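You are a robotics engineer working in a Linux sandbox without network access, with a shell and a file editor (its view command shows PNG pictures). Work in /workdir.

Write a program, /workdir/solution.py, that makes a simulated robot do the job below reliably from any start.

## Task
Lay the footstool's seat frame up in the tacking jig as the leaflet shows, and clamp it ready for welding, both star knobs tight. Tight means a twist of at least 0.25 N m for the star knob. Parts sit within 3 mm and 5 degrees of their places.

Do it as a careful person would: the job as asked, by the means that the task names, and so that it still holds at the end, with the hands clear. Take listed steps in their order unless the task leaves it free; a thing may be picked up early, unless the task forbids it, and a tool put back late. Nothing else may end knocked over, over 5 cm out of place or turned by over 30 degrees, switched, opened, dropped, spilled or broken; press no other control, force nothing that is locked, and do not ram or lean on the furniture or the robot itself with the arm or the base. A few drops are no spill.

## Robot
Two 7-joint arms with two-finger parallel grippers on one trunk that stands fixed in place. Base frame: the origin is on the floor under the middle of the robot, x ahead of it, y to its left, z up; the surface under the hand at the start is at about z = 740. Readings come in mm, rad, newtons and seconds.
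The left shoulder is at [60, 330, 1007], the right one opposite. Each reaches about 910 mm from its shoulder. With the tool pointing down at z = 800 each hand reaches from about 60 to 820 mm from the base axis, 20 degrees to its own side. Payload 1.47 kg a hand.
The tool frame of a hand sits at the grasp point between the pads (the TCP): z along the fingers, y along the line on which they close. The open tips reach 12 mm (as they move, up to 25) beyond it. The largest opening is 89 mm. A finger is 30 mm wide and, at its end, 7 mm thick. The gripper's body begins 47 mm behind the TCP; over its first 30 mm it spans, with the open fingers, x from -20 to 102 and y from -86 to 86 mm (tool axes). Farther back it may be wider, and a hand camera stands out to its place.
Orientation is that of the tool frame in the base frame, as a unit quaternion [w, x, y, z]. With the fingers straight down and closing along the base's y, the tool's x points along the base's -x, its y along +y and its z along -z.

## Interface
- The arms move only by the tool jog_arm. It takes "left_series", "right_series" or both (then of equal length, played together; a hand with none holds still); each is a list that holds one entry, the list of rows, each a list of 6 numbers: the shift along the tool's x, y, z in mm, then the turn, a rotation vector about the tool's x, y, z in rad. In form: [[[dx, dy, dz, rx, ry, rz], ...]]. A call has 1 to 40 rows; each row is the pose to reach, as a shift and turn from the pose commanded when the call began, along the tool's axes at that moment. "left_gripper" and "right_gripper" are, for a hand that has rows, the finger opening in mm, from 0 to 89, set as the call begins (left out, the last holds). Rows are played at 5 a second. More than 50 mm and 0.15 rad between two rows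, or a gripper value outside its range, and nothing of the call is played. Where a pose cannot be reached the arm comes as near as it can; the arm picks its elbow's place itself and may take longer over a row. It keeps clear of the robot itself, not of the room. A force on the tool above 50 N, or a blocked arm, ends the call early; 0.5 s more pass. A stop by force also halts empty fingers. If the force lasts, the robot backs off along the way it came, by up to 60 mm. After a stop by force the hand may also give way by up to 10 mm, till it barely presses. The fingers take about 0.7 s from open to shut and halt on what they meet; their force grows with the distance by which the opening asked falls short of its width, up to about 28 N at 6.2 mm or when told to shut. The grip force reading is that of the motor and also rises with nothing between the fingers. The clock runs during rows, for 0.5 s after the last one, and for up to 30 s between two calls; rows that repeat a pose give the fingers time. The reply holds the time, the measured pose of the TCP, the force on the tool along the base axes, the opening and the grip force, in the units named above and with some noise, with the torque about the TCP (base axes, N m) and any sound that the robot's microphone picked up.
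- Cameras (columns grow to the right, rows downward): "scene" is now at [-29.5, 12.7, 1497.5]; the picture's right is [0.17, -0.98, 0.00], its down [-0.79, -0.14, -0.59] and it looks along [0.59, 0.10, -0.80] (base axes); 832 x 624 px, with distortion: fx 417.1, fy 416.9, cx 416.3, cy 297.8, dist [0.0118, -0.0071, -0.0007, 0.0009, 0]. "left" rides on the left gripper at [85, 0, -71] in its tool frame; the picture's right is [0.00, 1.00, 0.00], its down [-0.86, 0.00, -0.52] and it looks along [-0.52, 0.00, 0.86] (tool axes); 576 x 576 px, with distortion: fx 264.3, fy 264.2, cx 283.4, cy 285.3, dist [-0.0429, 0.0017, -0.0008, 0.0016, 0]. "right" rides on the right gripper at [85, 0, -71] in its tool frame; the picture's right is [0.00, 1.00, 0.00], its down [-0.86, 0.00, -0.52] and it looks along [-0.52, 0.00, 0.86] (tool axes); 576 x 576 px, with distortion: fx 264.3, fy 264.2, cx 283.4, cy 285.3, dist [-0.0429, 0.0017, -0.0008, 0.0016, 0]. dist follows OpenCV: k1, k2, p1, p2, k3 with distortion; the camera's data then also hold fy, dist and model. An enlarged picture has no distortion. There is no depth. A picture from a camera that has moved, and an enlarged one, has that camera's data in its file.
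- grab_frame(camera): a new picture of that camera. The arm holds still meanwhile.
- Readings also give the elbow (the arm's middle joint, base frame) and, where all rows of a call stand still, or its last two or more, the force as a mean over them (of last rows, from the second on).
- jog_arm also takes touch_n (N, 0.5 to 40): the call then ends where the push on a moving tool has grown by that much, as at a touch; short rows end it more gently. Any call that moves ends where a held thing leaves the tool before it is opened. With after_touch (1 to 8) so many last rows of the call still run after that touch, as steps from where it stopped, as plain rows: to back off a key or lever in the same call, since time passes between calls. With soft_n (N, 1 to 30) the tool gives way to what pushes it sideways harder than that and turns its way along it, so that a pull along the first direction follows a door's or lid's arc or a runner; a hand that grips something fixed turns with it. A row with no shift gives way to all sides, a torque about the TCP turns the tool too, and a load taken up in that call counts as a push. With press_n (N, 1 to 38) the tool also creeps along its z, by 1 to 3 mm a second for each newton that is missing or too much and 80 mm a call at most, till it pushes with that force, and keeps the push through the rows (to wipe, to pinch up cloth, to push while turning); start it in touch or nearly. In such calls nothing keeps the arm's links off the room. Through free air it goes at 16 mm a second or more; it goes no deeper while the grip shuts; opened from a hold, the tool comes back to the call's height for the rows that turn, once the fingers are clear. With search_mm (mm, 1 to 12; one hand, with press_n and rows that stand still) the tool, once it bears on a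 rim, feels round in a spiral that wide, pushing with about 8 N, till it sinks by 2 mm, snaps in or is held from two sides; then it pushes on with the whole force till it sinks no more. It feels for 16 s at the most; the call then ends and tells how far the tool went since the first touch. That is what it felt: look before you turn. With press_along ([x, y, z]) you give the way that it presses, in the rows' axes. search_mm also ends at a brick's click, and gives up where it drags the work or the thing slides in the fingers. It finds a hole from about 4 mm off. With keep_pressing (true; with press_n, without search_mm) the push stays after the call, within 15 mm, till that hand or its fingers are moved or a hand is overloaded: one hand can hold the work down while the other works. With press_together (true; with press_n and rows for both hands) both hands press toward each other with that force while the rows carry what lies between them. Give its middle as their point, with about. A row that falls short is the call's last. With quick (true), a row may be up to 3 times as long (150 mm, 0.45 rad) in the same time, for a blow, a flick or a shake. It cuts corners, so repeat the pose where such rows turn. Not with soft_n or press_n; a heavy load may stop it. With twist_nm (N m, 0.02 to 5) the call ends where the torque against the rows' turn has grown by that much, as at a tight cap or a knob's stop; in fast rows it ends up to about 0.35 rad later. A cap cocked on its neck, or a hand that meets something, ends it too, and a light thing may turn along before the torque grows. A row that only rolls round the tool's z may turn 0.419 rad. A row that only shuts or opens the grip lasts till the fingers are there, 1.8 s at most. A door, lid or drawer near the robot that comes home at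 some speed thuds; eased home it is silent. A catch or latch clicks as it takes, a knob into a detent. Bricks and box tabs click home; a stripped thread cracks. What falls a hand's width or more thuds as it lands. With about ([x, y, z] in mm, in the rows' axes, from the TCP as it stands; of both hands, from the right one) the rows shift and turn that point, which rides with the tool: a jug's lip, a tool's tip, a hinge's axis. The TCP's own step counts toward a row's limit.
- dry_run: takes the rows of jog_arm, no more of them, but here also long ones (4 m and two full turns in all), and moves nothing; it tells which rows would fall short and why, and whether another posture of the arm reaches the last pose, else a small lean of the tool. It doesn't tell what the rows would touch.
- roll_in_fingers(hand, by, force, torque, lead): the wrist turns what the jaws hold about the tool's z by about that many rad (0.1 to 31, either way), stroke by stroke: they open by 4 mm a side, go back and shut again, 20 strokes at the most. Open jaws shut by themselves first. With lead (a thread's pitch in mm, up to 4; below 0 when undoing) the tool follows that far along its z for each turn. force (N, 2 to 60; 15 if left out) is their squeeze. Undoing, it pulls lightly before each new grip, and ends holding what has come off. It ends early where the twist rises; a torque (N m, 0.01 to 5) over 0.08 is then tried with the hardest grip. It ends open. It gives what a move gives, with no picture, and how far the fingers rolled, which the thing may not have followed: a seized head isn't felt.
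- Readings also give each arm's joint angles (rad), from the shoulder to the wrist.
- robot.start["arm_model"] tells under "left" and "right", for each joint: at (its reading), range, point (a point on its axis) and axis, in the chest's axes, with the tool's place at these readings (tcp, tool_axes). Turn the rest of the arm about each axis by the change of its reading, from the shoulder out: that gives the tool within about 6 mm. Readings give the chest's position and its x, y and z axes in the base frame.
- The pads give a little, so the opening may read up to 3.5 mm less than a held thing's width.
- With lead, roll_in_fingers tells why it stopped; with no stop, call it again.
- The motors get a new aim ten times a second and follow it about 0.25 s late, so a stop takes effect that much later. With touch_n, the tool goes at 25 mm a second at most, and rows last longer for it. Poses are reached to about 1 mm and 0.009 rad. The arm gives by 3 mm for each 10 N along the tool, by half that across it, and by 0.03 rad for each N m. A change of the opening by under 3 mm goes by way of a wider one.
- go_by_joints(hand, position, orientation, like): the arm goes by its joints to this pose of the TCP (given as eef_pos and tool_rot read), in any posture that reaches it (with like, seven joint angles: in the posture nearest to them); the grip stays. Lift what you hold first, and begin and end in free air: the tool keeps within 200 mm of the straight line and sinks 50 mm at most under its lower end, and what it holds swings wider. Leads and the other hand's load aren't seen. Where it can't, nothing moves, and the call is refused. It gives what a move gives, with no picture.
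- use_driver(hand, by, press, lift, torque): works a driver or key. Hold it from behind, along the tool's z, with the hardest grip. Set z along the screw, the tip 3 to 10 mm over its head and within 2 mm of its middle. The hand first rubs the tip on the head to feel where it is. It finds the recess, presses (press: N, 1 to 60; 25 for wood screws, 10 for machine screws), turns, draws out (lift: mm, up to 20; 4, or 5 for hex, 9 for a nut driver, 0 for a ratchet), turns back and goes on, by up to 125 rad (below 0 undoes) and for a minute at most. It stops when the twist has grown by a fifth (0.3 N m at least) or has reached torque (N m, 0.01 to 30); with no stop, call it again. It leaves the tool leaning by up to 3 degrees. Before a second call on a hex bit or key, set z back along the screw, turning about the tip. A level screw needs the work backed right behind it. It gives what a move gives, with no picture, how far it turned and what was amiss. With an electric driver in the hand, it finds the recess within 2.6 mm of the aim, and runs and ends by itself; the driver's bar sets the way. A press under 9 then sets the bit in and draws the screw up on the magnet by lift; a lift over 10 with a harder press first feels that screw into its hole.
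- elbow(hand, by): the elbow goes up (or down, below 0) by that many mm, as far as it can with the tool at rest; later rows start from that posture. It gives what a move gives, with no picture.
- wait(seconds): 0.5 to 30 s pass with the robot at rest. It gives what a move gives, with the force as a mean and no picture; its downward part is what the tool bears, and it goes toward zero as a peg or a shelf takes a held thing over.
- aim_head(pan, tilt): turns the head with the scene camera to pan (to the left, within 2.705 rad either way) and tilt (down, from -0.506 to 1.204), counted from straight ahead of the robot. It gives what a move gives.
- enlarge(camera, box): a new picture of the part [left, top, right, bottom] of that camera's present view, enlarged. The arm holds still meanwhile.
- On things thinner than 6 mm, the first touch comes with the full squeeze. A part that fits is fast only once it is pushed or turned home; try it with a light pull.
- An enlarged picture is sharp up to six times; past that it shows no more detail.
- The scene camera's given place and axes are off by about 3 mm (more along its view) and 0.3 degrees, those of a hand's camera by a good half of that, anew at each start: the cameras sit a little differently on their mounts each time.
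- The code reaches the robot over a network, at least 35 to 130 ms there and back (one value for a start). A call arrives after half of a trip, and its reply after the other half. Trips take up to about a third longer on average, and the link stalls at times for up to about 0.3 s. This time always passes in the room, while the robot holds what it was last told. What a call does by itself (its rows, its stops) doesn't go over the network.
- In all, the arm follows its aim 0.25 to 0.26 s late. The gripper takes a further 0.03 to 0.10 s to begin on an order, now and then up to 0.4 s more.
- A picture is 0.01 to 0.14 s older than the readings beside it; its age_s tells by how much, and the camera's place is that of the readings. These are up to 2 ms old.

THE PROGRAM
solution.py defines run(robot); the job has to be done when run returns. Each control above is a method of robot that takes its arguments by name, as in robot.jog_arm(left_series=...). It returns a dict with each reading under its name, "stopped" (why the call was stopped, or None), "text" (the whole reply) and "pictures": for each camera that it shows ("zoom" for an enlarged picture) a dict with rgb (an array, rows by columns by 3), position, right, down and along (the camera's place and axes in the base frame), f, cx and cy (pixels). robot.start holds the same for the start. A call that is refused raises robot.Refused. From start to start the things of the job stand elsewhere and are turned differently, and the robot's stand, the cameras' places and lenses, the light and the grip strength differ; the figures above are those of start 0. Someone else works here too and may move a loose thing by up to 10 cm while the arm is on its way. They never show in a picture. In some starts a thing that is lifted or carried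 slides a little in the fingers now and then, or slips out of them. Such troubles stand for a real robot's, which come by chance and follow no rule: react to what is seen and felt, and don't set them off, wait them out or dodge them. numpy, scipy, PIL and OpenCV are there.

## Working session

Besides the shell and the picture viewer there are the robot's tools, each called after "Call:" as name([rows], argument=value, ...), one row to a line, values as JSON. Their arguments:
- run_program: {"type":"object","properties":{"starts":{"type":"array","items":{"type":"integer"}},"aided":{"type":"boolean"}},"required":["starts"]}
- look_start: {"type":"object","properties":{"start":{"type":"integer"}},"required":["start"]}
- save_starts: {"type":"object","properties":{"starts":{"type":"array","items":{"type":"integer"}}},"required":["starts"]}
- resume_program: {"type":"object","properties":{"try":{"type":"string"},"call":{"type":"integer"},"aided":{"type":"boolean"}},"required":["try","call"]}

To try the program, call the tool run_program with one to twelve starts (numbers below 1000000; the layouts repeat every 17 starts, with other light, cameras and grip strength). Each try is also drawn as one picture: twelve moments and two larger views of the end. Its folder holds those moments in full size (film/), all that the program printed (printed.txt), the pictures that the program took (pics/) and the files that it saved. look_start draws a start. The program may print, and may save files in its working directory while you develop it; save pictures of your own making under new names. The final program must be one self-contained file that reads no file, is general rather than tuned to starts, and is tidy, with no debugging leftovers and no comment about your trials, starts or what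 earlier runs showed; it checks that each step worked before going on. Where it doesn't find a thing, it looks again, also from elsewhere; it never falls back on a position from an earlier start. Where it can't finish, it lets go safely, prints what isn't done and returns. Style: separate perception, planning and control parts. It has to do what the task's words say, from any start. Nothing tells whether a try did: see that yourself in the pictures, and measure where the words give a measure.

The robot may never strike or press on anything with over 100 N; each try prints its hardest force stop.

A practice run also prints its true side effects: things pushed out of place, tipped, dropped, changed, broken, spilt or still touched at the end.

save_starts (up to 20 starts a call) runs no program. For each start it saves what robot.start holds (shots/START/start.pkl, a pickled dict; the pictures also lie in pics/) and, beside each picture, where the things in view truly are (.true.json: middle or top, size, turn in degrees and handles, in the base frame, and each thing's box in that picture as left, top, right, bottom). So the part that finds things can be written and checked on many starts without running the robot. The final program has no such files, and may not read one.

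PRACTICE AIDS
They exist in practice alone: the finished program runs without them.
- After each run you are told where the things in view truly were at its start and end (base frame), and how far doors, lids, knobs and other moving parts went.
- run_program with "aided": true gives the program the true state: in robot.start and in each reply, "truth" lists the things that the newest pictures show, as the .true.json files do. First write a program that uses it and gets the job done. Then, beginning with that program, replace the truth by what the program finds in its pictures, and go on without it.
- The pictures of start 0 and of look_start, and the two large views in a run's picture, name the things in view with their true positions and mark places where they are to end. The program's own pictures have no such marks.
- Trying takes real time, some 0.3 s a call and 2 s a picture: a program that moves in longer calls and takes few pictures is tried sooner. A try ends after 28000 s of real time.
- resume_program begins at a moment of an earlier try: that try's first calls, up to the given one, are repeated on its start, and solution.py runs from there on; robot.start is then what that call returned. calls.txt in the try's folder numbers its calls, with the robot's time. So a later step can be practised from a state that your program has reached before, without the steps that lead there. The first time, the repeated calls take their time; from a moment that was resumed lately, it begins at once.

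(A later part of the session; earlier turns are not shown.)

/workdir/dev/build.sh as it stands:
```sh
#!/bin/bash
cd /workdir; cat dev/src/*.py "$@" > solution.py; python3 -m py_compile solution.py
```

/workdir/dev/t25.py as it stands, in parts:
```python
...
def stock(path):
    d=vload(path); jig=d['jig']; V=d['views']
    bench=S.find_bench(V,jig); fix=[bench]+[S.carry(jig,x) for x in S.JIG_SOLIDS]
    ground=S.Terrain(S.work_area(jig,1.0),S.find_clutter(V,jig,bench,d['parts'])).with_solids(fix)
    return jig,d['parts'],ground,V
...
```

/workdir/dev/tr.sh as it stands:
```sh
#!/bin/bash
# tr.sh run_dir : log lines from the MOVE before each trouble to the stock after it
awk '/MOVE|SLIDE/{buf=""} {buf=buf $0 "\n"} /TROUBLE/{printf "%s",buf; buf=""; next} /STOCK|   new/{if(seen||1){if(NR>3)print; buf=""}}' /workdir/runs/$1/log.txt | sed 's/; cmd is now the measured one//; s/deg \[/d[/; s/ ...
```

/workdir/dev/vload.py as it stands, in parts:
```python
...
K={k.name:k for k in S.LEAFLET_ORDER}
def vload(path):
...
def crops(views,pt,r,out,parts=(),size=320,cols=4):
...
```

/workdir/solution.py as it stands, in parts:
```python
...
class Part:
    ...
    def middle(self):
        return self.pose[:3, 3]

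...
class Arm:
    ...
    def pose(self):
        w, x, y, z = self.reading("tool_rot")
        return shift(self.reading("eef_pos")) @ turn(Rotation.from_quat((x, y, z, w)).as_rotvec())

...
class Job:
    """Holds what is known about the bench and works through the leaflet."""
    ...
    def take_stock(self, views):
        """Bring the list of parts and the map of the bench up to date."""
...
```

View /tmp/a.png

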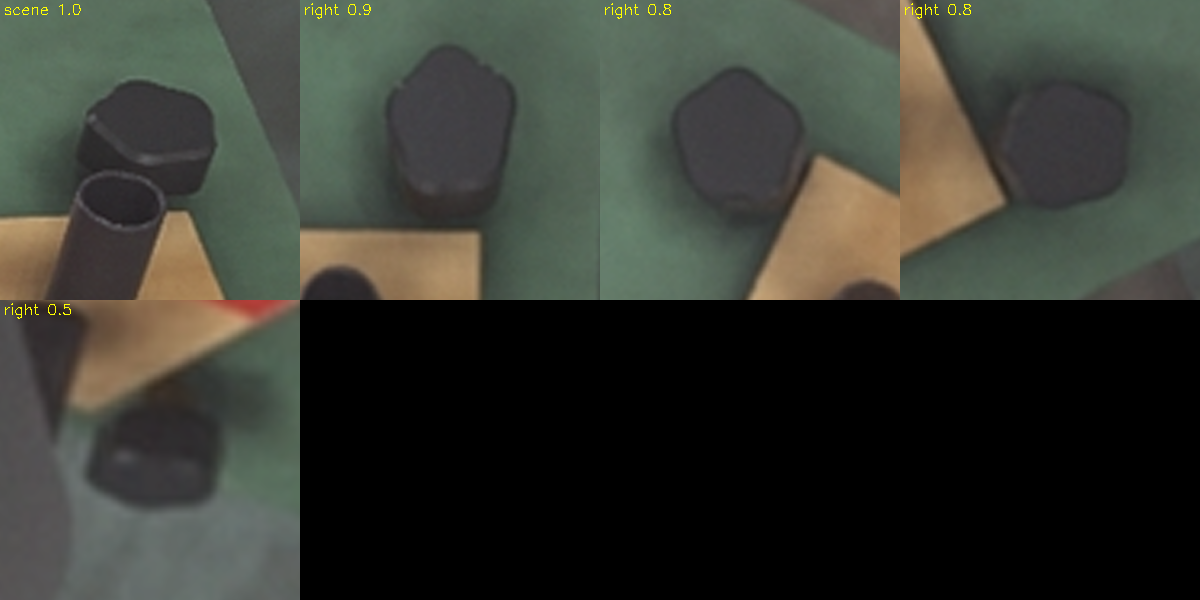

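View /tmp/b.png

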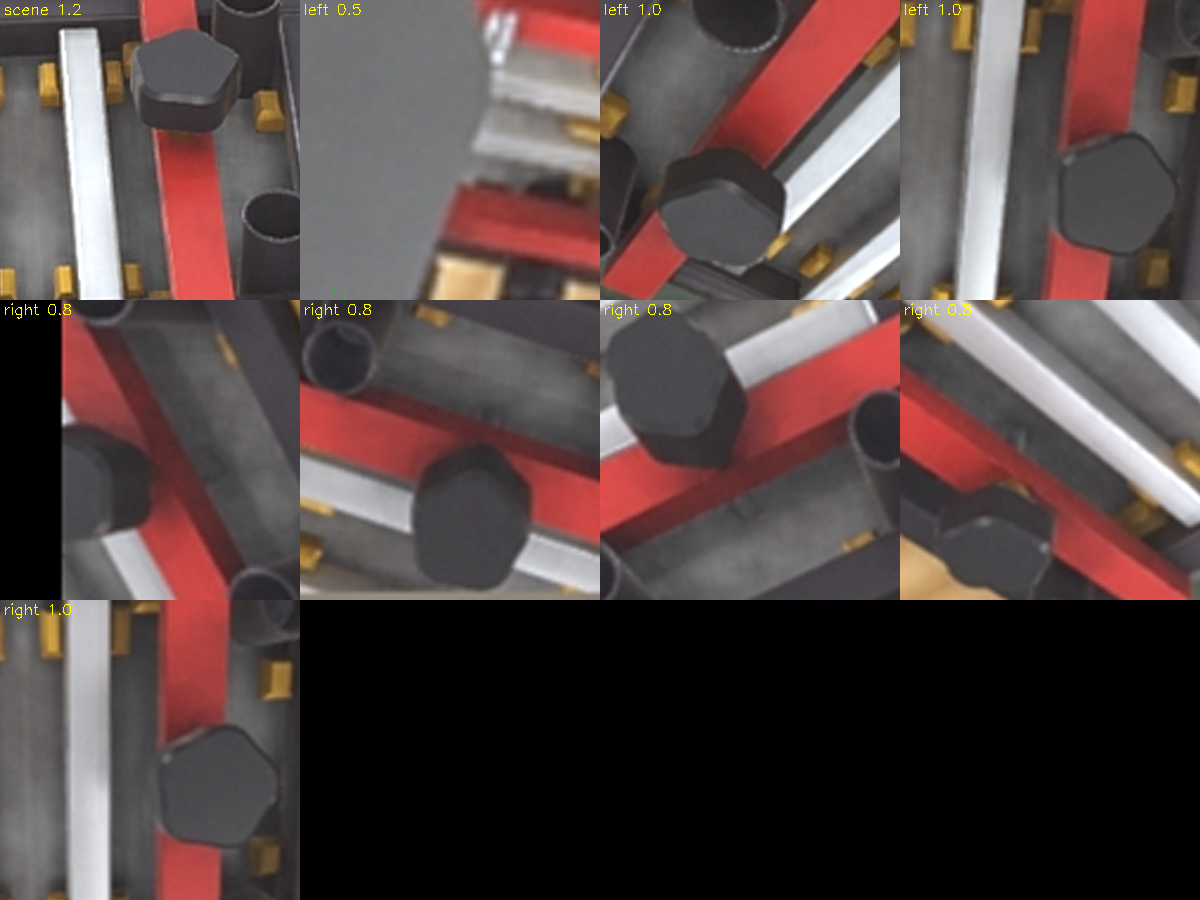

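```bash
cd /workdir && cp solution.py /tmp/solution_log.py && bash dev/build.sh && cd dev && cat > t40.py <<'E'
# list all candidates of one kind at a stock-taking: t40.py run_dir NNN kind
from vload import *
import glob
dn,n,kind=sys.argv[1],sys.argv[2],K[sys.argv[3]]
job=S.Job(None)
orig=S.settle
def settle(part,views,terrain):
    r=orig(part,views,terrain)
    if part.kind is kind and r.match>0.3 and show: print(part.attitude,part.middle.round(),'->',r.middle.round(1),r.pose[:3,2].round(2),round(r.match,2))
    return r
S.settle=settle
for f in sorted(glob.glob(f'/workdir/runs/{dn}/*stock.pkl')):
    d=vload(f); job.jig=d['jig']; job.parts=d['parts']; show=f[-13:-10]==n
    if show and len(sys.argv)>4: job.suspect=[p for p in job.parts if p.kind is kind and p.place is None][0]
    if show or not job.grounds: job.take_stock(d['views'])
    if show:
        print([(p.middle.round(1).tolist(),p.pose[:3,2].round(2).tolist(),round(p.match,2),p.place) for p in job.parts if p.kind is kind]); break
E
python3 t40.py 023_start112 046 'star knob'; python3 t40.py 023_start112 592 'star knob' s
```

```text
upright [ 838. -430.  755.] -> [ 838.4 -429.4  755. ] [0. 0. 1.] 0.77
upright [ 838. -430.  755.] -> [ 839.  -430.1  755. ] [0. 0. 1.] 0.82
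upright [ 838. -430.  755.] -> [ 839. -430.  755.] [ 0. -0.  1.] 0.81
lying [ 837. -435.  758.] -> [ 838.3 -433.1  757.8] [0.14 0.61 0.78] 0.69
lying [ 843. -425.  758.] -> [ 840.4 -426.9  760.7] [-0.09 -0.78 -0.62] 0.63
lying [ 461. -393.  758.] -> [ 462.4 -396.5  762.7] [0.15 0.97 0.2 ] 0.63
lying [ 464. -382.  758.] -> [ 464.  -384.8  757.8] [-0.19 -0.98 -0.02] 0.56
lying [ 542. -462.  758.] -> [ 544.2 -459.9  761.1] [-0.46  0.83  0.33] 0.41
lying [ 533. -453.  758.] -> [ 539.4 -450.6  764.8] [ 0.58 -0.78  0.22] 0.47
lying [569. 454. 758.] -> [568.1 452.2 757.9] [-0.04  1.   -0.02] 0.94
lying [566. 466. 758.] -> [567.6 464.  757.7] [ 0.03 -1.    0.03] 0.36
lying [ 842. -449.  758.] -> [ 842.3 -434.   755.1] [-0.43  0.66  0.62] 0.75
lying [ 833. -441.  758.] -> [ 837.  -427.1  761.9] [ 0.56 -0.55 -0.62] 0.81
inverted [ 843. -430.  755.] -> [ 843.4 -431.4  755. ] [ 0.  0. -1.] 0.31
inverted [ 843. -430.  755.] -> [ 843.4 -431.3  755. ] [ 0.  0. -1.] 0.31
upright [ 828. -428.  765.] -> [ 833.9 -428.1  765. ] [ 0. -0.  1.] 0.57
upright [ 828. -428.  765.] -> [ 834.1 -428.4  765. ] [0. 0. 1.] 0.65
upright [ 828. -428.  765.] -> [ 834.3 -428.6  765. ] [0. 0. 1.] 0.64
lying [ 823. -432.  768.] -> [ 835.9 -431.1  761.9] [ 0.74  0.13 -0.66] 0.83
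lying [ 832. -423.  768.] -> [ 843.2 -428.6  756.1] [-0.77 -0.2   0.6 ] 0.76
lying [ 549. -452.  768.] -> [ 546.3 -455.6  767.2] [-0.83  0.56  0.02] 0.36
lying [ 541. -443.  768.] -> [ 536.6 -449.3  767.4] [ 0.82 -0.58  0.01] 0.39
inverted [ 828. -428.  765.] -> [ 838.2 -429.   765. ] [ 0. -0. -1.] 0.34
inverted [ 828. -428.  765.] -> [ 837.5 -429.   765. ] [ 0. -0. -1.] 0.33
inverted [ 828. -428.  765.] -> [ 839.9 -430.3  765. ] [ 0.  0. -1.] 0.38
[([568.1, 452.2, 757.9], [-0.04, 1.0, -0.02], 0.94, None), ([835.9, -431.1, 761.9], [0.74, 0.13, -0.66], 0.83, None)]
upright [ 890. -173.  755.] -> [ 890.  -173.2  755. ] [-0. -0.  1.] 0.34
upright [ 890. -173.  755.] -> [ 890.9 -174.2  755. ] [ 0. -0.  1.] 0.33
upright [ 890. -173.  755.] -> [ 894.3 -175.   755. ] [-0. -0.  1.] 0.37
upright [ 890. -128.  755.] -> [ 889.5 -123.3  755. ] [-0.  0.  1.] 0.36
upright [ 890. -128.  755.] -> [ 894.2 -126.2  755. ] [0. 0. 1.] 0.41
upright [ 890. -128.  755.] -> [ 894.1 -126.3  755. ] [0. 0. 1.] 0.38
lying [439. 590. 758.] -> [442.4 594.5 758.3] [ 0.9  -0.01 -0.43] 0.34
lying [ 894. -133.  758.] -> [ 897.4 -132.1  757.8] [-1.    0.09  0.01] 0.35
lying [ 896. -172.  758.] -> [ 896.6 -173.9  758.5] [-1.    0.07 -0.02] 0.33
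lying [ 884. -169.  758.] -> [ 880.5 -172.5  757.2] [ 0.97 -0.26 -0.  ] 0.31
upright [ 678. -308.  765.] -> [ 678.2 -307.9  765. ] [-0. -0.  1.] 0.53
upright [ 678. -308.  765.] -> [ 678.2 -307.9  765. ] [ 0. -0.  1.] 0.49
upright [ 678. -308.  765.] -> [ 678.2 -307.8  765. ] [-0. -0.  1.] 0.52
lying [ 679. -304.  768.] -> [ 678.8 -304.4  766.9] [-0.14 -0.99  0.02] 0.33
upright [758. 107. 781.] -> [761.6 108.6 781. ] [-0.  0.  1.] 0.42
upright [758. 107. 781.] -> [761.9 108.4 781. ] [0. 0. 1.] 0.4
upright [758. 107. 781.] -> [761.7 108.2 781. ] [0. 0. 1.] 0.39
upright [623. 107. 781.] -> [618.7 108.  781. ] [-0.  0.  1.] 0.4
upright [623. 107. 781.] -> [619.  107.9 781. ] [0. 0. 1.] 0.41
upright [623. 107. 781.] -> [619.2 107.9 781. ] [0. 0. 1.] 0.44
upright [ 623. -128.  781.] -> [ 618.4 -128.7  781. ] [ 0. -0.  1.] 0.41
upright [ 623. -128.  781.] -> [ 619.  -129.2  781. ] [ 0. -0.  1.] 0.41
upright [ 623. -128.  781.] -> [ 618.9 -129.2  781. ] [ 0. -0.  1.] 0.41
upright [ 758. -128.  781.] -> [ 762.1 -127.8  781. ] [-0. -0.  1.] 0.36
upright [ 758. -128.  781.] -> [ 762.  -127.4  781. ] [ 0. -0.  1.] 0.39
lying [702. -76. 784.] -> [700.8 -78.3 774.5] [-0.    0.99 -0.16] 0.67
lying [695. -27. 784.] -> [695.1 -32.2 778.6] [ 0.03 -1.    0.09] 0.32
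lying [762. -32. 784.] -> [767.2 -33.2 776. ] [-0.78  0.61  0.13] 0.4
lying [753. -23. 784.] -> [757.7 -24.8 778.7] [ 0.8  -0.56 -0.19] 0.35
lying [634. 107. 784.] -> [635.8 113.4 778.1] [ 0.93 -0.06  0.35] 0.49
lying [646. 107. 784.] -> [649.2 111.1 777.7] [-0.9   0.13  0.42] 0.43
lying [762. 103. 784.] -> [768.1 110.2 774.2] [-0.58  0.47  0.66] 0.64
lying [753. 112. 784.] -> [756.3 116.8 783.2] [ 0.63 -0.78  0.02] 0.41
upright [738. 107. 791.] -> [741.6 108.9 791. ] [ 0. -0.  1.] 0.31
upright [738. 107. 791.] -> [742.2 109.9 791. ] [0. 0. 1.] 0.31
lying [639. 105. 794.] -> [634.3 111.6 782.5] [ 0.97 -0.12  0.21] 0.4
lying [651. 105. 794.] -> [649.3 108.4 782.5] [-0.85  0.48 -0.22] 0.37
lying [752.  20. 794.] -> [749.9  15.9 786.3] [ 0.87 -0.24  0.44] 0.36
lying [764. -38. 794.] -> [767.3 -33.2 788. ] [-0.89 -0.13 -0.43] 0.31
lying [ 616. -116.  804.] -> [ 619.8 -113.7  807. ] [ 0.48 -0.56 -0.67] 0.31
[([690.2, -88.0, 812.1], [-0.0, 0.0, 1.0], 0.69, 0), ([700.8, -78.3, 774.5], [-0.0, 0.99, -0.16], 0.67, None)]
```

```bash
cd /workdir/dev && python3 - <<'E'
from vload import *
d=vload('../runs/023_start112/v592_stock.pkl')
crops(d['views'],(680,-308,768),40,'/tmp/b.png',[],size=300)
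E
```

```text
(no output)
```

View /tmp/b.png

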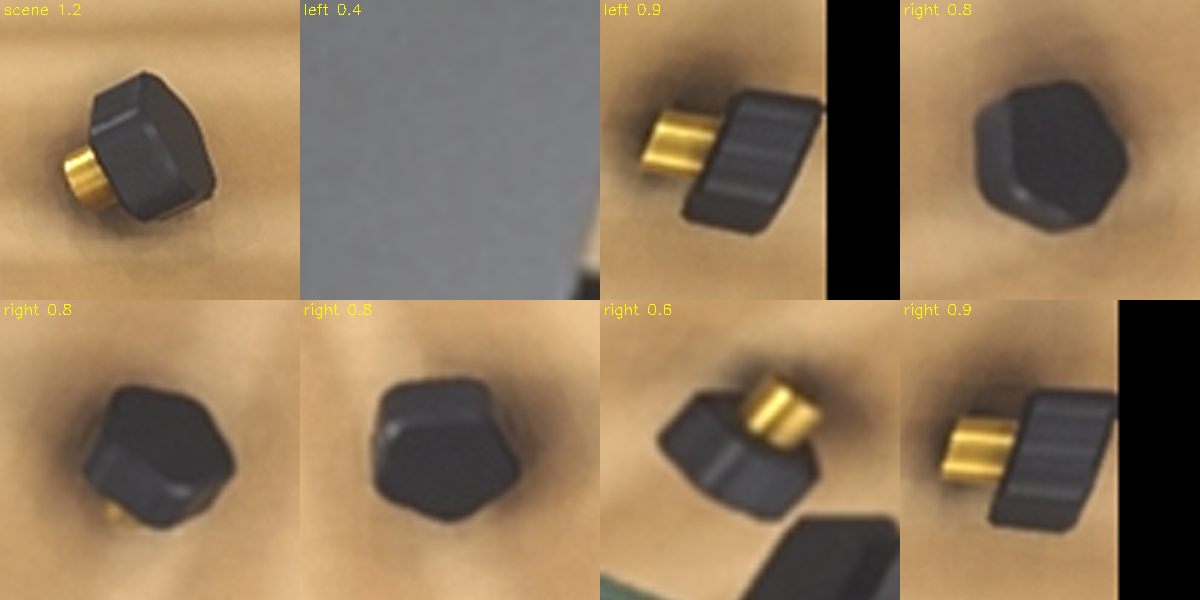

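```bash
cd /workdir && bash dev/tr.sh 023_start113 | cut -c1-220 | head -90; ls runs/023_start113/*stock*
```

```text
[378 722] MOVE clamp bar upright [718.0, 363.0, 756.0] > 1 left c0.7 lean 0/0 open 30.0
[381 732]   loose m0.99 d [-0.4, -0.1, -0.0] d[0.0, -0.0, 0.0]
[386 740]   grip 19.9 28.3 F [-0.3, -0.3, 0.7]
[388 744]   stop:  11 (left hand): the held thing left the tool [654.9, 126.2, 867.8] F [-0.6, -2.9, 0.5] w 0.0
[388 744] TROUBLE the left arm was stopped:  11 (left hand): the held thing left the tool; the commanded [0.0, 29.5]
[417 805] STOCK 18 placed 14 jig [640.08, -9.73, 766.18] real 1301
[417 805]    new thin tube [638.7, -13.8, 773.5] yaw -0.0 z axis [-0.0, -0.0, 1.0] m 0.79 None
[417 805] MOVE thin tube upright [639.0, -14.0, 773.0] > 1 left c0.2 lean 0/0 open 25.0
[419 817]   loose m0.81 d [-0.3, -0.1, -0.0] d[0.0, 0.0, 0.1]
[422 822]   grip 14.8 27.4 F [0.2, 2.6, -0.1]
[427 826]   hand m0.94 d [1.1, -0.1, -3.9] d[-0.0, -1.0, -0.0]
[427 826]   CARRY ON None
[427 826]   CARRY ON None
[427 826] TROUBLE a thin tube would not go into its place [14.8, 88.6]
[460 897] STOCK 18 placed 15 jig [640.08, -9.73, 766.18] real 1441
[460 897]    new thin tube [640.1, -9.7, 773.7] yaw 0.0 z axis [0.0, 0.0, 1.0] m 0.65 1
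[460 897] MOVE clamp bar upright [793.0, -315.0, 754.0] > 0 right c1.7 lean 5/10 open 30.0
[462 908]   loose m0.93 d [-0.4, 0.2, -0.0] d[-0.0, -0.0, 0.0]
[465 914]   grip 20.1 28.0 F [-0.1, -0.2, 0.5]
[470 919]   hand m1.00 d [0.0, -0.0, -0.0] d[-0.1, 0.4, 0.2]
[476 931]   feel False err [0.4, 0.3, 1.3] 4N
[480 934]   seat m1.00 d [0.5, 0.4, -0.0] d[0.6, -0.0, -0.1]
[480 934] TROUBLE no clamp bar can be brought to its place [88.6, 24.9]
[509 997] STOCK 18 placed 16 jig [640.08, -9.73, 766.18] real 1584
[509 997] TROUBLE no clamp bar can be brought to its place [88.6, 88.9]
[537 1054] STOCK 18 placed 16 jig [640.08, -9.73, 766.18] real 1670
[537 1054] TROUBLE no clamp bar can be brought to its place [88.6, 88.5]
[565 1113] STOCK 18 placed 16 jig [640.08, -9.73, 766.18] real 1746
[565 1113] TROUBLE no clamp bar can be brought to its place [88.6, 88.6]
[593 1173] STOCK 18 placed 16 jig [640.08, -9.73, 766.18] real 1820
[593 1173] TROUBLE no clamp bar can be brought to its place [88.6, 88.5]
[621 1230] STOCK 18 placed 16 jig [640.08, -9.73, 766.18] real 1892
[621 1230] TROUBLE no clamp bar can be brought to its place [88.6, 89.0]
[649 1290] STOCK 18 placed 16 jig [640.08, -9.73, 766.18] real 1968
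[649 1290] TROUBLE no clamp bar can be brought to its place [88.6, 88.4]
[677 1350] STOCK 18 placed 16 jig [640.08, -9.73, 766.18] real 2042
[677 1350] TROUBLE no clamp bar can be brought to its place [88.6, 88.8]
runs/023_start113/v048_stock.pkl
runs/023_start113/v417_stock.pkl
runs/023_start113/v460_stock.pkl
runs/023_start113/v509_stock.pkl
runs/023_start113/v537_stock.pkl
runs/023_start113/v565_stock.pkl
runs/023_start113/v593_stock.pkl
runs/023_start113/v621_stock.pkl
runs/023_start113/v649_stock.pkl
runs/023_start113/v677_stock.pkl
```

```bash
cd /workdir/dev && python3 - <<'E'
from vload import *
d=vload('../runs/023_start113/v417_stock.pkl')
V=[v for i,v in enumerate(d['views'])]
crops(V[:1]+V[2:7],(680,200,768),170,'/tmp/a.png',[],size=420,cols=3)
d=vload('../runs/023_start113/v509_stock.pkl')
crops(d['views'][:7],(640,-10,775),110,'/tmp/b.png',[],size=420,cols=3)
E
grep -n -E "^\[(38[0-9]|4[0-6][0-9]) " ../runs/023_start113/log.txt | head -3
```

```text
109:[381 732]   loose m0.99 d [-0.4, -0.1, -0.0] deg [0.0, -0.0, 0.0]
110:[386 740]   grip 19.9 28.3 F [-0.3, -0.3, 0.7]
111:[388 744]   stop: stopped in row 11 (left hand): the held thing left the tool; cmd is now the measured one [654.9, 126.2, 867.8] F [-0.6, -2.9, 0.5] w 0.0
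```

View /tmp/a.png

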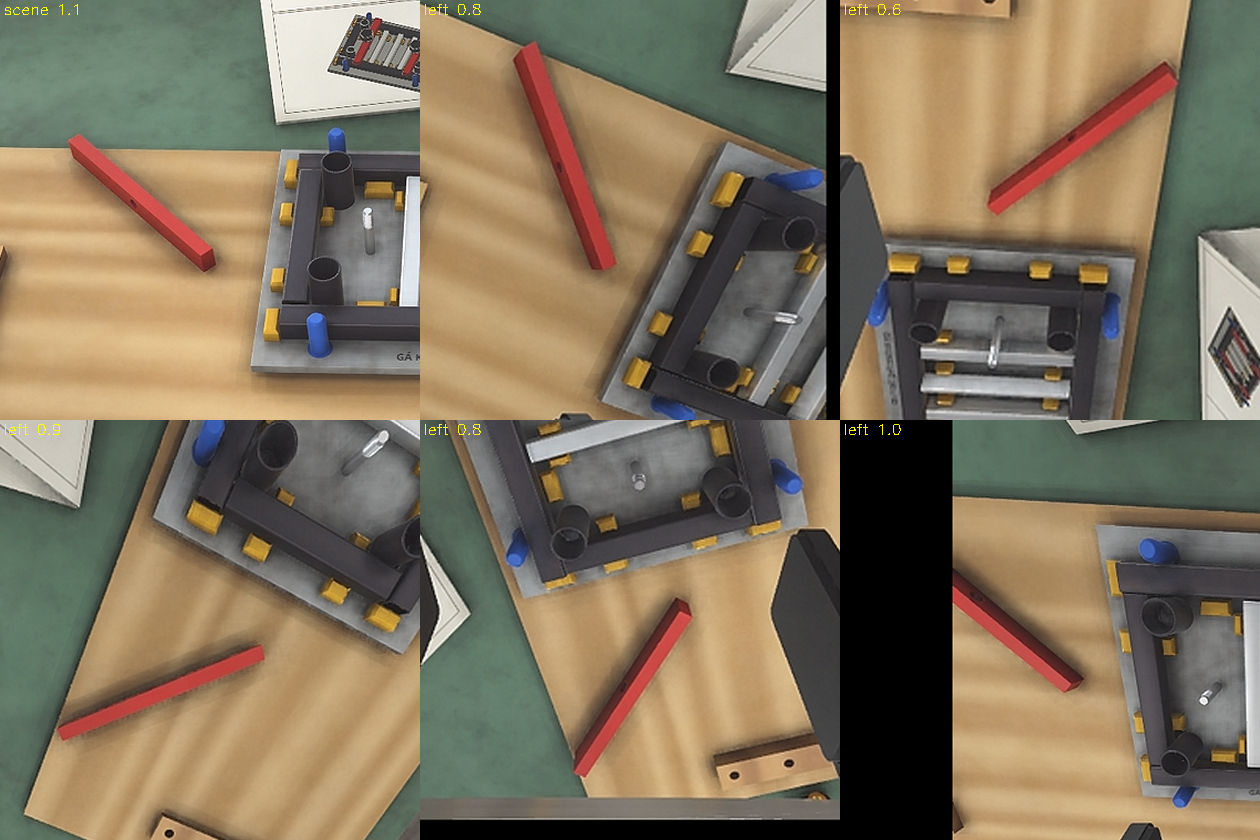

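View /tmp/b.png

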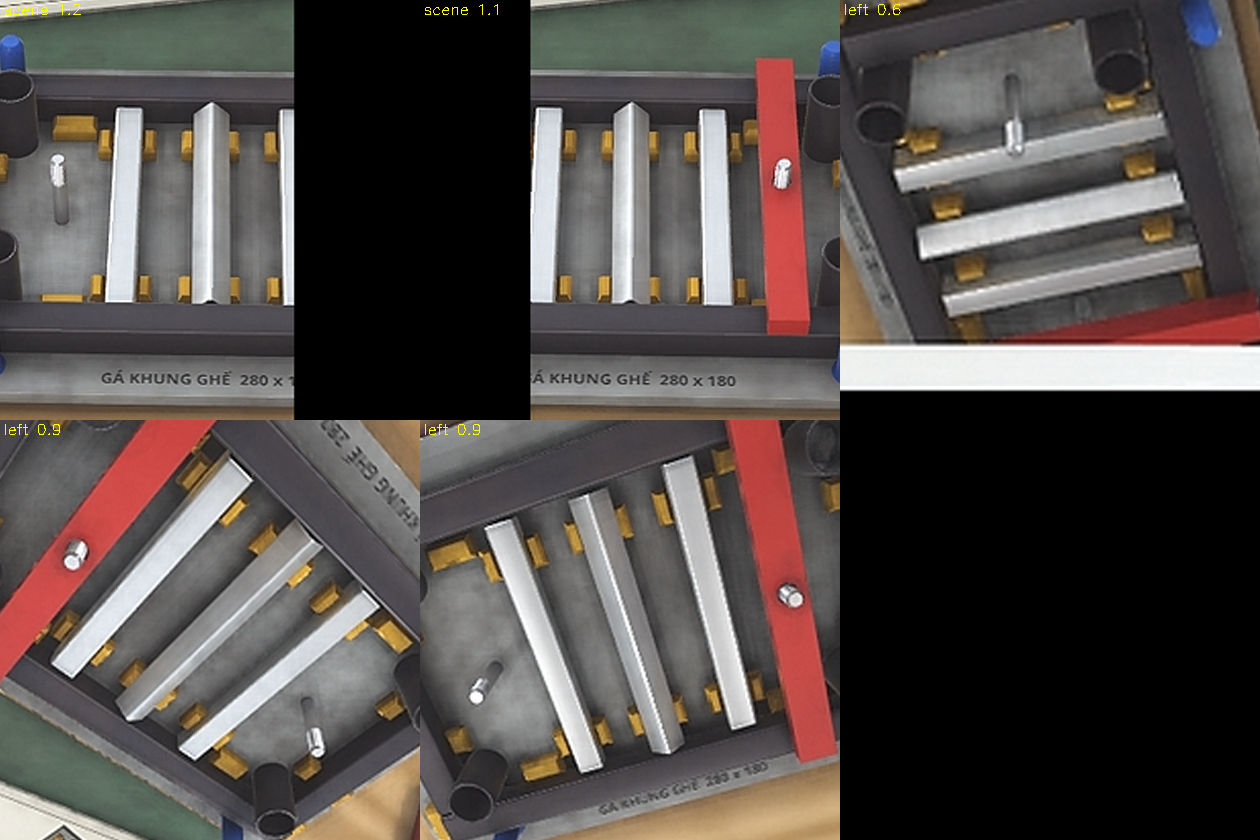

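```bash
cd /workdir/dev && grep -A7 "MOVE thin" ../runs/023_start113/log.txt | cut -c1-130 | head -44; python3 - <<'E'
from vload import *
d=vload('../runs/023_start113/v417_stock.pkl')
crops(d['views'][:2]+d['views'][5:8]+d['views'][-2:],(640,-10,775),90,'/tmp/b.png',[],size=320,cols=4)
E
```

```text
[225 426] MOVE thin tube upright [669.0, -404.0, 757.0] > 1 right c1.3 lean 10/10 open 25.0
[230 447]   loose m0.94 d [-0.5, -0.1, -0.0] deg [0.0, 0.0, -0.4]
[233 452]   grip 14.8 27.6 F [0.9, 0.5, -0.1]
[233 452]   inward [0.0, 45.0, 12.0]
[238 460]   hand m0.92 d [0.0, -0.0, 0.3] deg [-0.0, 0.2, 0.1]
[242 466]   feel True err [1.1, 0.8, 24.8] 4N
[245 473]   feel True err [0.1, 0.4, 5.1] 4N
[246 474]   feel False err [1.1, 0.1, 3.8] 9N
--
[252 496] MOVE thin tube upright [442.0, 41.0, 757.0] > 2 left c1.8 lean 10/10 open 25.0
[256 512]   loose m0.96 d [0.3, 0.0, 0.0] deg [-0.0, 0.0, -0.3]
[261 519]   grip 14.5 27.7 F [-0.4, 0.7, -0.3]
[261 519]   inward [45.0, 0.0, 12.0]
[266 528]   hand m0.93 d [0.1, -0.1, -0.3] deg [-0.0, -0.0, -0.0]
[270 536]   feel False err [-0.1, -0.4, 1.5] 4N
[274 539]   seat m0.92 d [-0.1, 0.2, -0.0] deg [-0.0, -0.2, -0.4]
[274 539] MOVE thin tube upright [689.0, -268.0, 757.0] > 0 right c1.8 lean 10/10 open 25.0
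[277 552]   loose m0.96 d [-0.1, 0.1, -0.0] deg [-0.0, -0.0, -0.1]
[282 559]   grip 15.2 27.8 F [0.5, -0.4, 0.7]
[287 564]   hand m0.93 d [-0.3, -0.1, 0.8] deg [-0.0, -0.2, 0.0]
[292 574]   feel True err [0.0, 0.6, 1.8] 4N
[296 577]   seat m0.85 d [0.2, 0.3, -0.3] deg [0.0, 0.0, -0.4]
[296 577] MOVE leg socket upright [711.0, -404.0, 771.0] > 0 right c0.3 lean 0/0 open 35.0
[298 582]   loose m0.71 d [0.0, 0.2, -0.0] deg [-0.0, 0.0, -0.0]
--
[417 805] MOVE thin tube upright [639.0, -14.0, 773.0] > 1 left c0.2 lean 0/0 open 25.0
[419 817]   loose m0.81 d [-0.3, -0.1, -0.0] deg [0.0, 0.0, 0.1]
[422 822]   grip 14.8 27.4 F [0.2, 2.6, -0.1]
[427 826]   hand m0.94 d [1.1, -0.1, -3.9] deg [-0.0, -1.0, -0.0]
[427 826]   CARRY ON None
[427 826]   CARRY ON None
[427 826] TROUBLE a thin tube would not go into its place [14.8, 88.6]
[429 833]   feel True err [1.6, -1.2, 6.7] 3N
```

View /tmp/b.png

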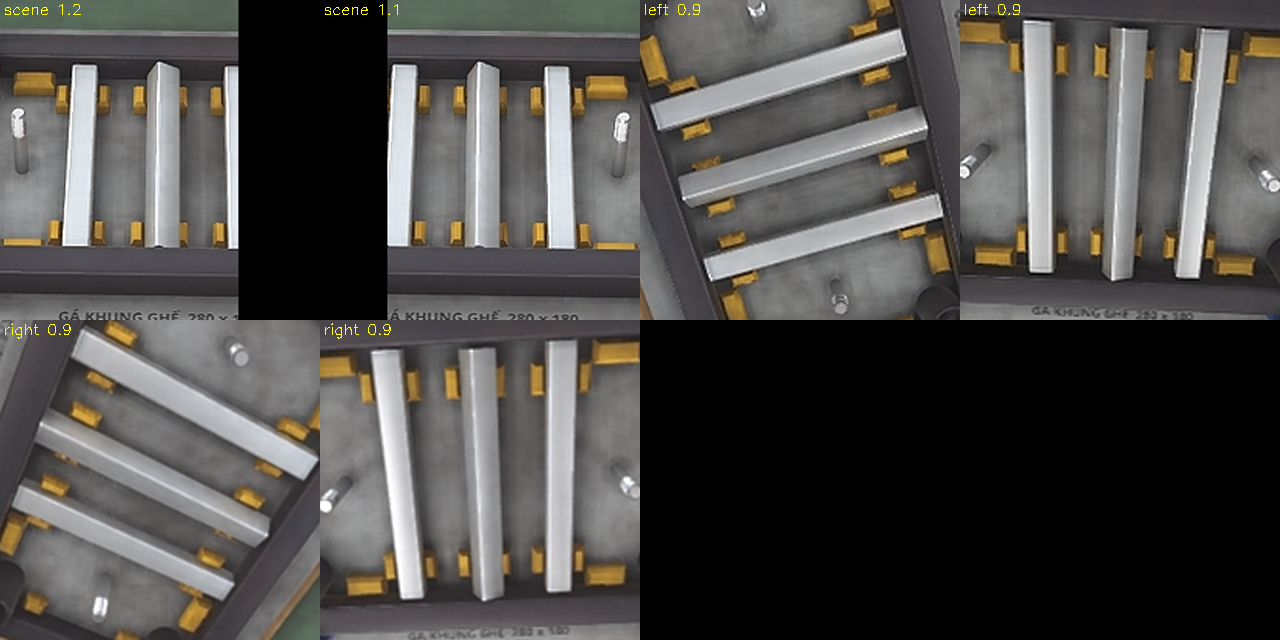

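```bash
cd /workdir/dev && grep -E "^\[(24[0-9]|25[0-2]) " ../runs/023_start113/log.txt | cut -c1-130; sed -n '239,253p' ../runs/023_start113/calls.txt | cut -c1-220; python3 - <<'E'
from vload import *
import glob
V=[]
for f in sorted(glob.glob('../runs/023_start113/v*seat.pkl'))[8:]:
    d=vload(f); 
    for v in d['views']: v.name=f[-12:-9]+v.name
    V+=d['views']
crops(V,(640,-10,775),90,'/tmp/b.png',[],size=300,cols=4)
E
cat src/60_control.py
```

```text
[242 466]   feel True err [1.1, 0.8, 24.8] 4N
[245 473]   feel True err [0.1, 0.4, 5.1] 4N
[246 474]   feel False err [1.1, 0.1, 3.8] 9N
[247 491]   SEARCH [623.0, -10.0, 796.3] [-1.6, -0.6, -1.7] 
[248 492]   feel False err [-1.4, -0.5, -0.1] 3N
[252 496]   seat m0.60 d [-1.1, -2.2, 0.4] deg [0.1, -1.0, 2.3]
[252 496] MOVE thin tube upright [442.0, 41.0, 757.0] > 2 left c1.8 lean 10/10 open 25.0
239 461.5 s jog_arm
240 463.7 s jog_arm
241 464.7 s jog_arm
242 466.4 s jog_arm
243 467.4 s jog_arm
244 468.3 s jog_arm
245 472.8 s jog_arm
246 474.3 s jog_arm
247 491.0 s jog_arm
248 492.0 s jog_arm
249 494.0 s jog_arm
250 495.7 s jog_arm
251 495.8 s enlarge
252 495.8 s enlarge
253 502.2 s jog_arm


# =============================================================================
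# Control
# =============================================================================

class Trouble(Exception):
    """A step did not go as planned."""


class Arm:
    """One arm: keeps track of its commanded pose and plays paths given in the base frame."""

    def __init__(self, rig, side):
        self.rig, self.side = rig, side
        self.aim = self.pose

    def reading(self, name):
        return self.rig.readings[f"{self.side}_{name}"]

    @property
    def pose(self):
        w, x, y, z = self.reading("tool_rot")
        return shift(self.reading("eef_pos")) @ turn(Rotation.from_quat((x, y, z, w)).as_rotvec())

    @property
    def opening(self):
        return self.reading("gripper_width")

    def holds(self, width):
        return -4.5 < self.opening - width < 2.5

    def rows(self, path):
        steps = inverse(self.aim) @ np.asarray(path)
        return np.c_[steps[:, :3, 3], rotation_vector(steps)]

    def play(self, path, grip=None, **options):
        """Go through tool poses; returns why the arm stopped early, or None."""
        path = list(path)
        while path:
            rows = self.rows(path[:40])
            too_far = np.flatnonzero(np.linalg.norm(rows[:, 3:], axis=1) > 2.8)
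            count = too_far[0] if len(too_far) else len(rows)
            order = {f"{self.side}_series": [rows[:count].tolist()], **options}
            if grip is not None:
                order[f"{self.side}_gripper"] = float(grip)
            reply = self.rig.call("jog_arm", **order)
            if reply["stopped"] or any("out of reach" in key for key in reply):
                self.aim = self.pose
                return reply["stopped"] or "out of reach"
            self.aim, path = path[count - 1], path[count:]
        return None

    def travel(self, *stations, grip=None, step=45.0):
        """Move through free air by way of stations, with a short rest at each."""
        path, here = [], self.aim
        for station in stations:
            path += [*glide(self.side, here, station, step), station]
            here = station
        stopped = self.play(path, grip)
        if stopped:
            raise Trouble(f"the {self.side} arm was stopped: {stopped}")

    def trim(self, tool):
        """Come to a nearby pose as exactly as the motors allow."""
        for _ in range(3):
            if (np.abs((self.pose - tool)[:3, 3]).max() < 0.6
                    and np.abs(rotation_vector(inverse(self.pose) @ tool)).max() < 0.007):
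                break
            self.aim = self.pose
            self.travel(tool, step=15.0)
        self.aim = tool

    def feel(self, tool, force, gently=0.0):
        """Go straight to a pose, the last stretch slowly; returns whether a touch ended it sooner."""
        start = self.aim
        length = max(np.linalg.norm((tool - start)[:3, 3]), 1e-3)
        slow = min(gently, length)
        marks = np.r_[np.linspace(0, length - slow, int(np.ceil((length - slow) / 5)) + 1)[1:],
                      np.linspace(length - slow, length, int(np.ceil(slow / 1.5)) + 1)[1:], length]
        path = shift(np.outer(marks / length - 1, (tool - start)[:3, 3])) @ tool
        stopped = self.play(path, touch_n=force)
        if stopped and "as much as was asked" not in stopped:
            raise Trouble(f"the {self.side} arm was stopped: {stopped}")
        return bool(stopped)

        self.play([self.aim] * 2, opening)

    def sink(self, height, force):
        """Go slowly straight down to a height, unless the push grows by some force first."""
        return self.feel(shift((height - self.aim[2, 3]) * Z) @ self.aim, force, np.inf)

    def press(self, path, force, **options):
        """Go through tool poses while pushing straight down."""
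        stopped = self.play(path, press_n=force, press_along=(self.aim[:3, :3].T @ -Z).tolist(), **options)
        self.aim = self.pose
        return stopped

    def height_over(self, tool):
        return self.pose[2, 3] - tool[2, 3]

    def peck(self, seat, rim, force, nudges):
        """Lower a held part; while it catches higher over its seat than a rim, shift it and try anew."""
        self.sink(seat[2, 3] - 1.5, force)
        for nudge in nudges:
            if self.height_over(seat) > rim:
                self.trim(shift(nudge + (self.height_over(seat) + 3) * Z) @ seat)
                self.sink(seat[2, 3] - 1.5, force)
        return self.height_over(seat) <= rim

    def push_home(self, seat):
        """Push a held part down to its seat, feeling round if it catches; returns whether it got there."""
        searched = False
        for _ in range(2):
            if self.height_over(seat) > 0.7:
                self.sink(seat[2, 3] - 1.5, 9.0)
            if self.height_over(seat) > 2.0:
                self.press([self.aim] * 3, 10.0, search_mm=3.0)
                searched = True
        if searched and self.height_over(seat) <= 2.0:
            self.feel(shift((self.aim - seat)[2, 3] * Z) @ seat, 3.0, np.inf)
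        return self.height_over(seat) <= 2.0

    def screw(self, angle, torque):
        """Roll the held knob along its thread; returns how far, and whether the torque was met."""
        reply = self.rig.call("roll_in_fingers", hand=self.side, by=angle, force=25.0,
                              torque=torque, lead=THREAD_PITCH * np.sign(angle))
        self.aim, stopped = self.pose, reply["stopped"] or ""
        if "nothing" in stopped:
            raise Trouble("the knob has left the fingers")
        return abs(reply.get("fingers rolled") or 0.0), "torque asked for" in stopped

    def take_posture(self, tool):
        """Go to a pose by the joints, into the posture with the elbow up."""
        x, y, z, w = Rotation.from_matrix(tool[:3, :3]).as_quat().tolist()
        self.rig.call("go_by_joints", hand=self.side, position=tool[:3, 3].tolist(),
                      orientation=[w, x, y, z], like=solve_arm(self.side, tool[None])[0][0].tolist())
        self.aim = tool if np.linalg.norm((self.pose - tool)[:3, 3]) < 2 else self.pose

    def solids(self):
        """Convex solids round the whole arm as it stands."""
        model = self.rig.robot.start["arm_model"][self.side]
        pose, joints = shift(self.rig.readings["chest position"]), []
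        for point, axis, angle, zero in zip(model["point"], model["axis"],
                                            self.reading("joint angles"), model["at"]):
            joints.append(carry(pose, point))
            pose = pose @ shift(point) @ turn(unit(np.array(axis)) * (angle - zero)) \
                @ shift(-np.array(point))
        ball = lathe((45, -66), (80, -25), (80, 25), (45, 66), count=10)
        links = [np.vstack([ball + a, ball + b]) for a, b in zip(joints, joints[1:6])]
        links.append(1.6 * ball + joints[1])
        return links + [carry(self.pose, solid) for solid in HAND_SOLIDS + finger_solids(self.opening)]


class Rig:
    """The robot: its latest readings, its two arms and its three cameras."""

    def __init__(self, robot):
        self.robot = robot
        self.readings = dict(robot.start)
        self.arms = {side: Arm(self, side) for side in SIDES}
        self.cameras = {name: Camera() for name in ("scene", *SIDES)}
        self.lenses = {name: View(picture, self.cameras[name])
                       for name, picture in robot.start["pictures"].items()}

    def call(self, control, **order):
        try:
            reply = getattr(self.robot, control)(**order)
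        except self.robot.Refused as refusal:
            raise Trouble(f"{control} was refused: {refusal}") from None
        self.readings.update(reply)
        return reply

    def aim_head(self, pan, tilt):
        self.call("aim_head", pan=pan, tilt=tilt)
        picture = self.call("grab_frame", camera="scene")["pictures"]["scene"]
        self.lenses["scene"] = View(picture, self.cameras["scene"])

    def look(self, name, points=None):
        """An enlarged view of some points from one camera; without points, a wide one."""
        lens = self.lenses[name]
        if name in self.arms:
            lens.given = self.arms[name].pose @ HAND_CAMERA
        lens.refresh()
        low, high = np.zeros(2), lens.size.astype(float)
        if points is not None:
            pixels = np.clip(lens.project(points), 0, lens.size)
            low, high = pixels.min(0), pixels.max(0)
        elif name in self.arms:
            low, high = lens.size * (0.08, 0), lens.size * (0.92, 0.84)
        size = lens.size * np.clip(((high - low) / lens.size).max(), 1 / 6, 1)
        corner = np.clip((low + high - size) / 2, 0, lens.size - size)
        box = np.r_[corner, corner + size].round().astype(int).tolist()
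        picture = self.call("enlarge", camera=name, box=box)["pictures"]["zoom"]
        blockers = []
        for side, arm in self.arms.items():
            solids = arm.solids()
            if side == name:
                solids = [carry(arm.pose, solid)
                          for solid in HAND_SOLIDS[:1] + finger_solids(arm.opening)]
            blockers += solids
        return View(picture, self.cameras[name], self.arms[name].pose if name in self.arms else None,
                    blockers)

    def look_at(self, name, part, margin=14.0):
        half = part.kind.half + margin
        return self.look(name, carry(part.pose, box_corners(-half, half)))
```

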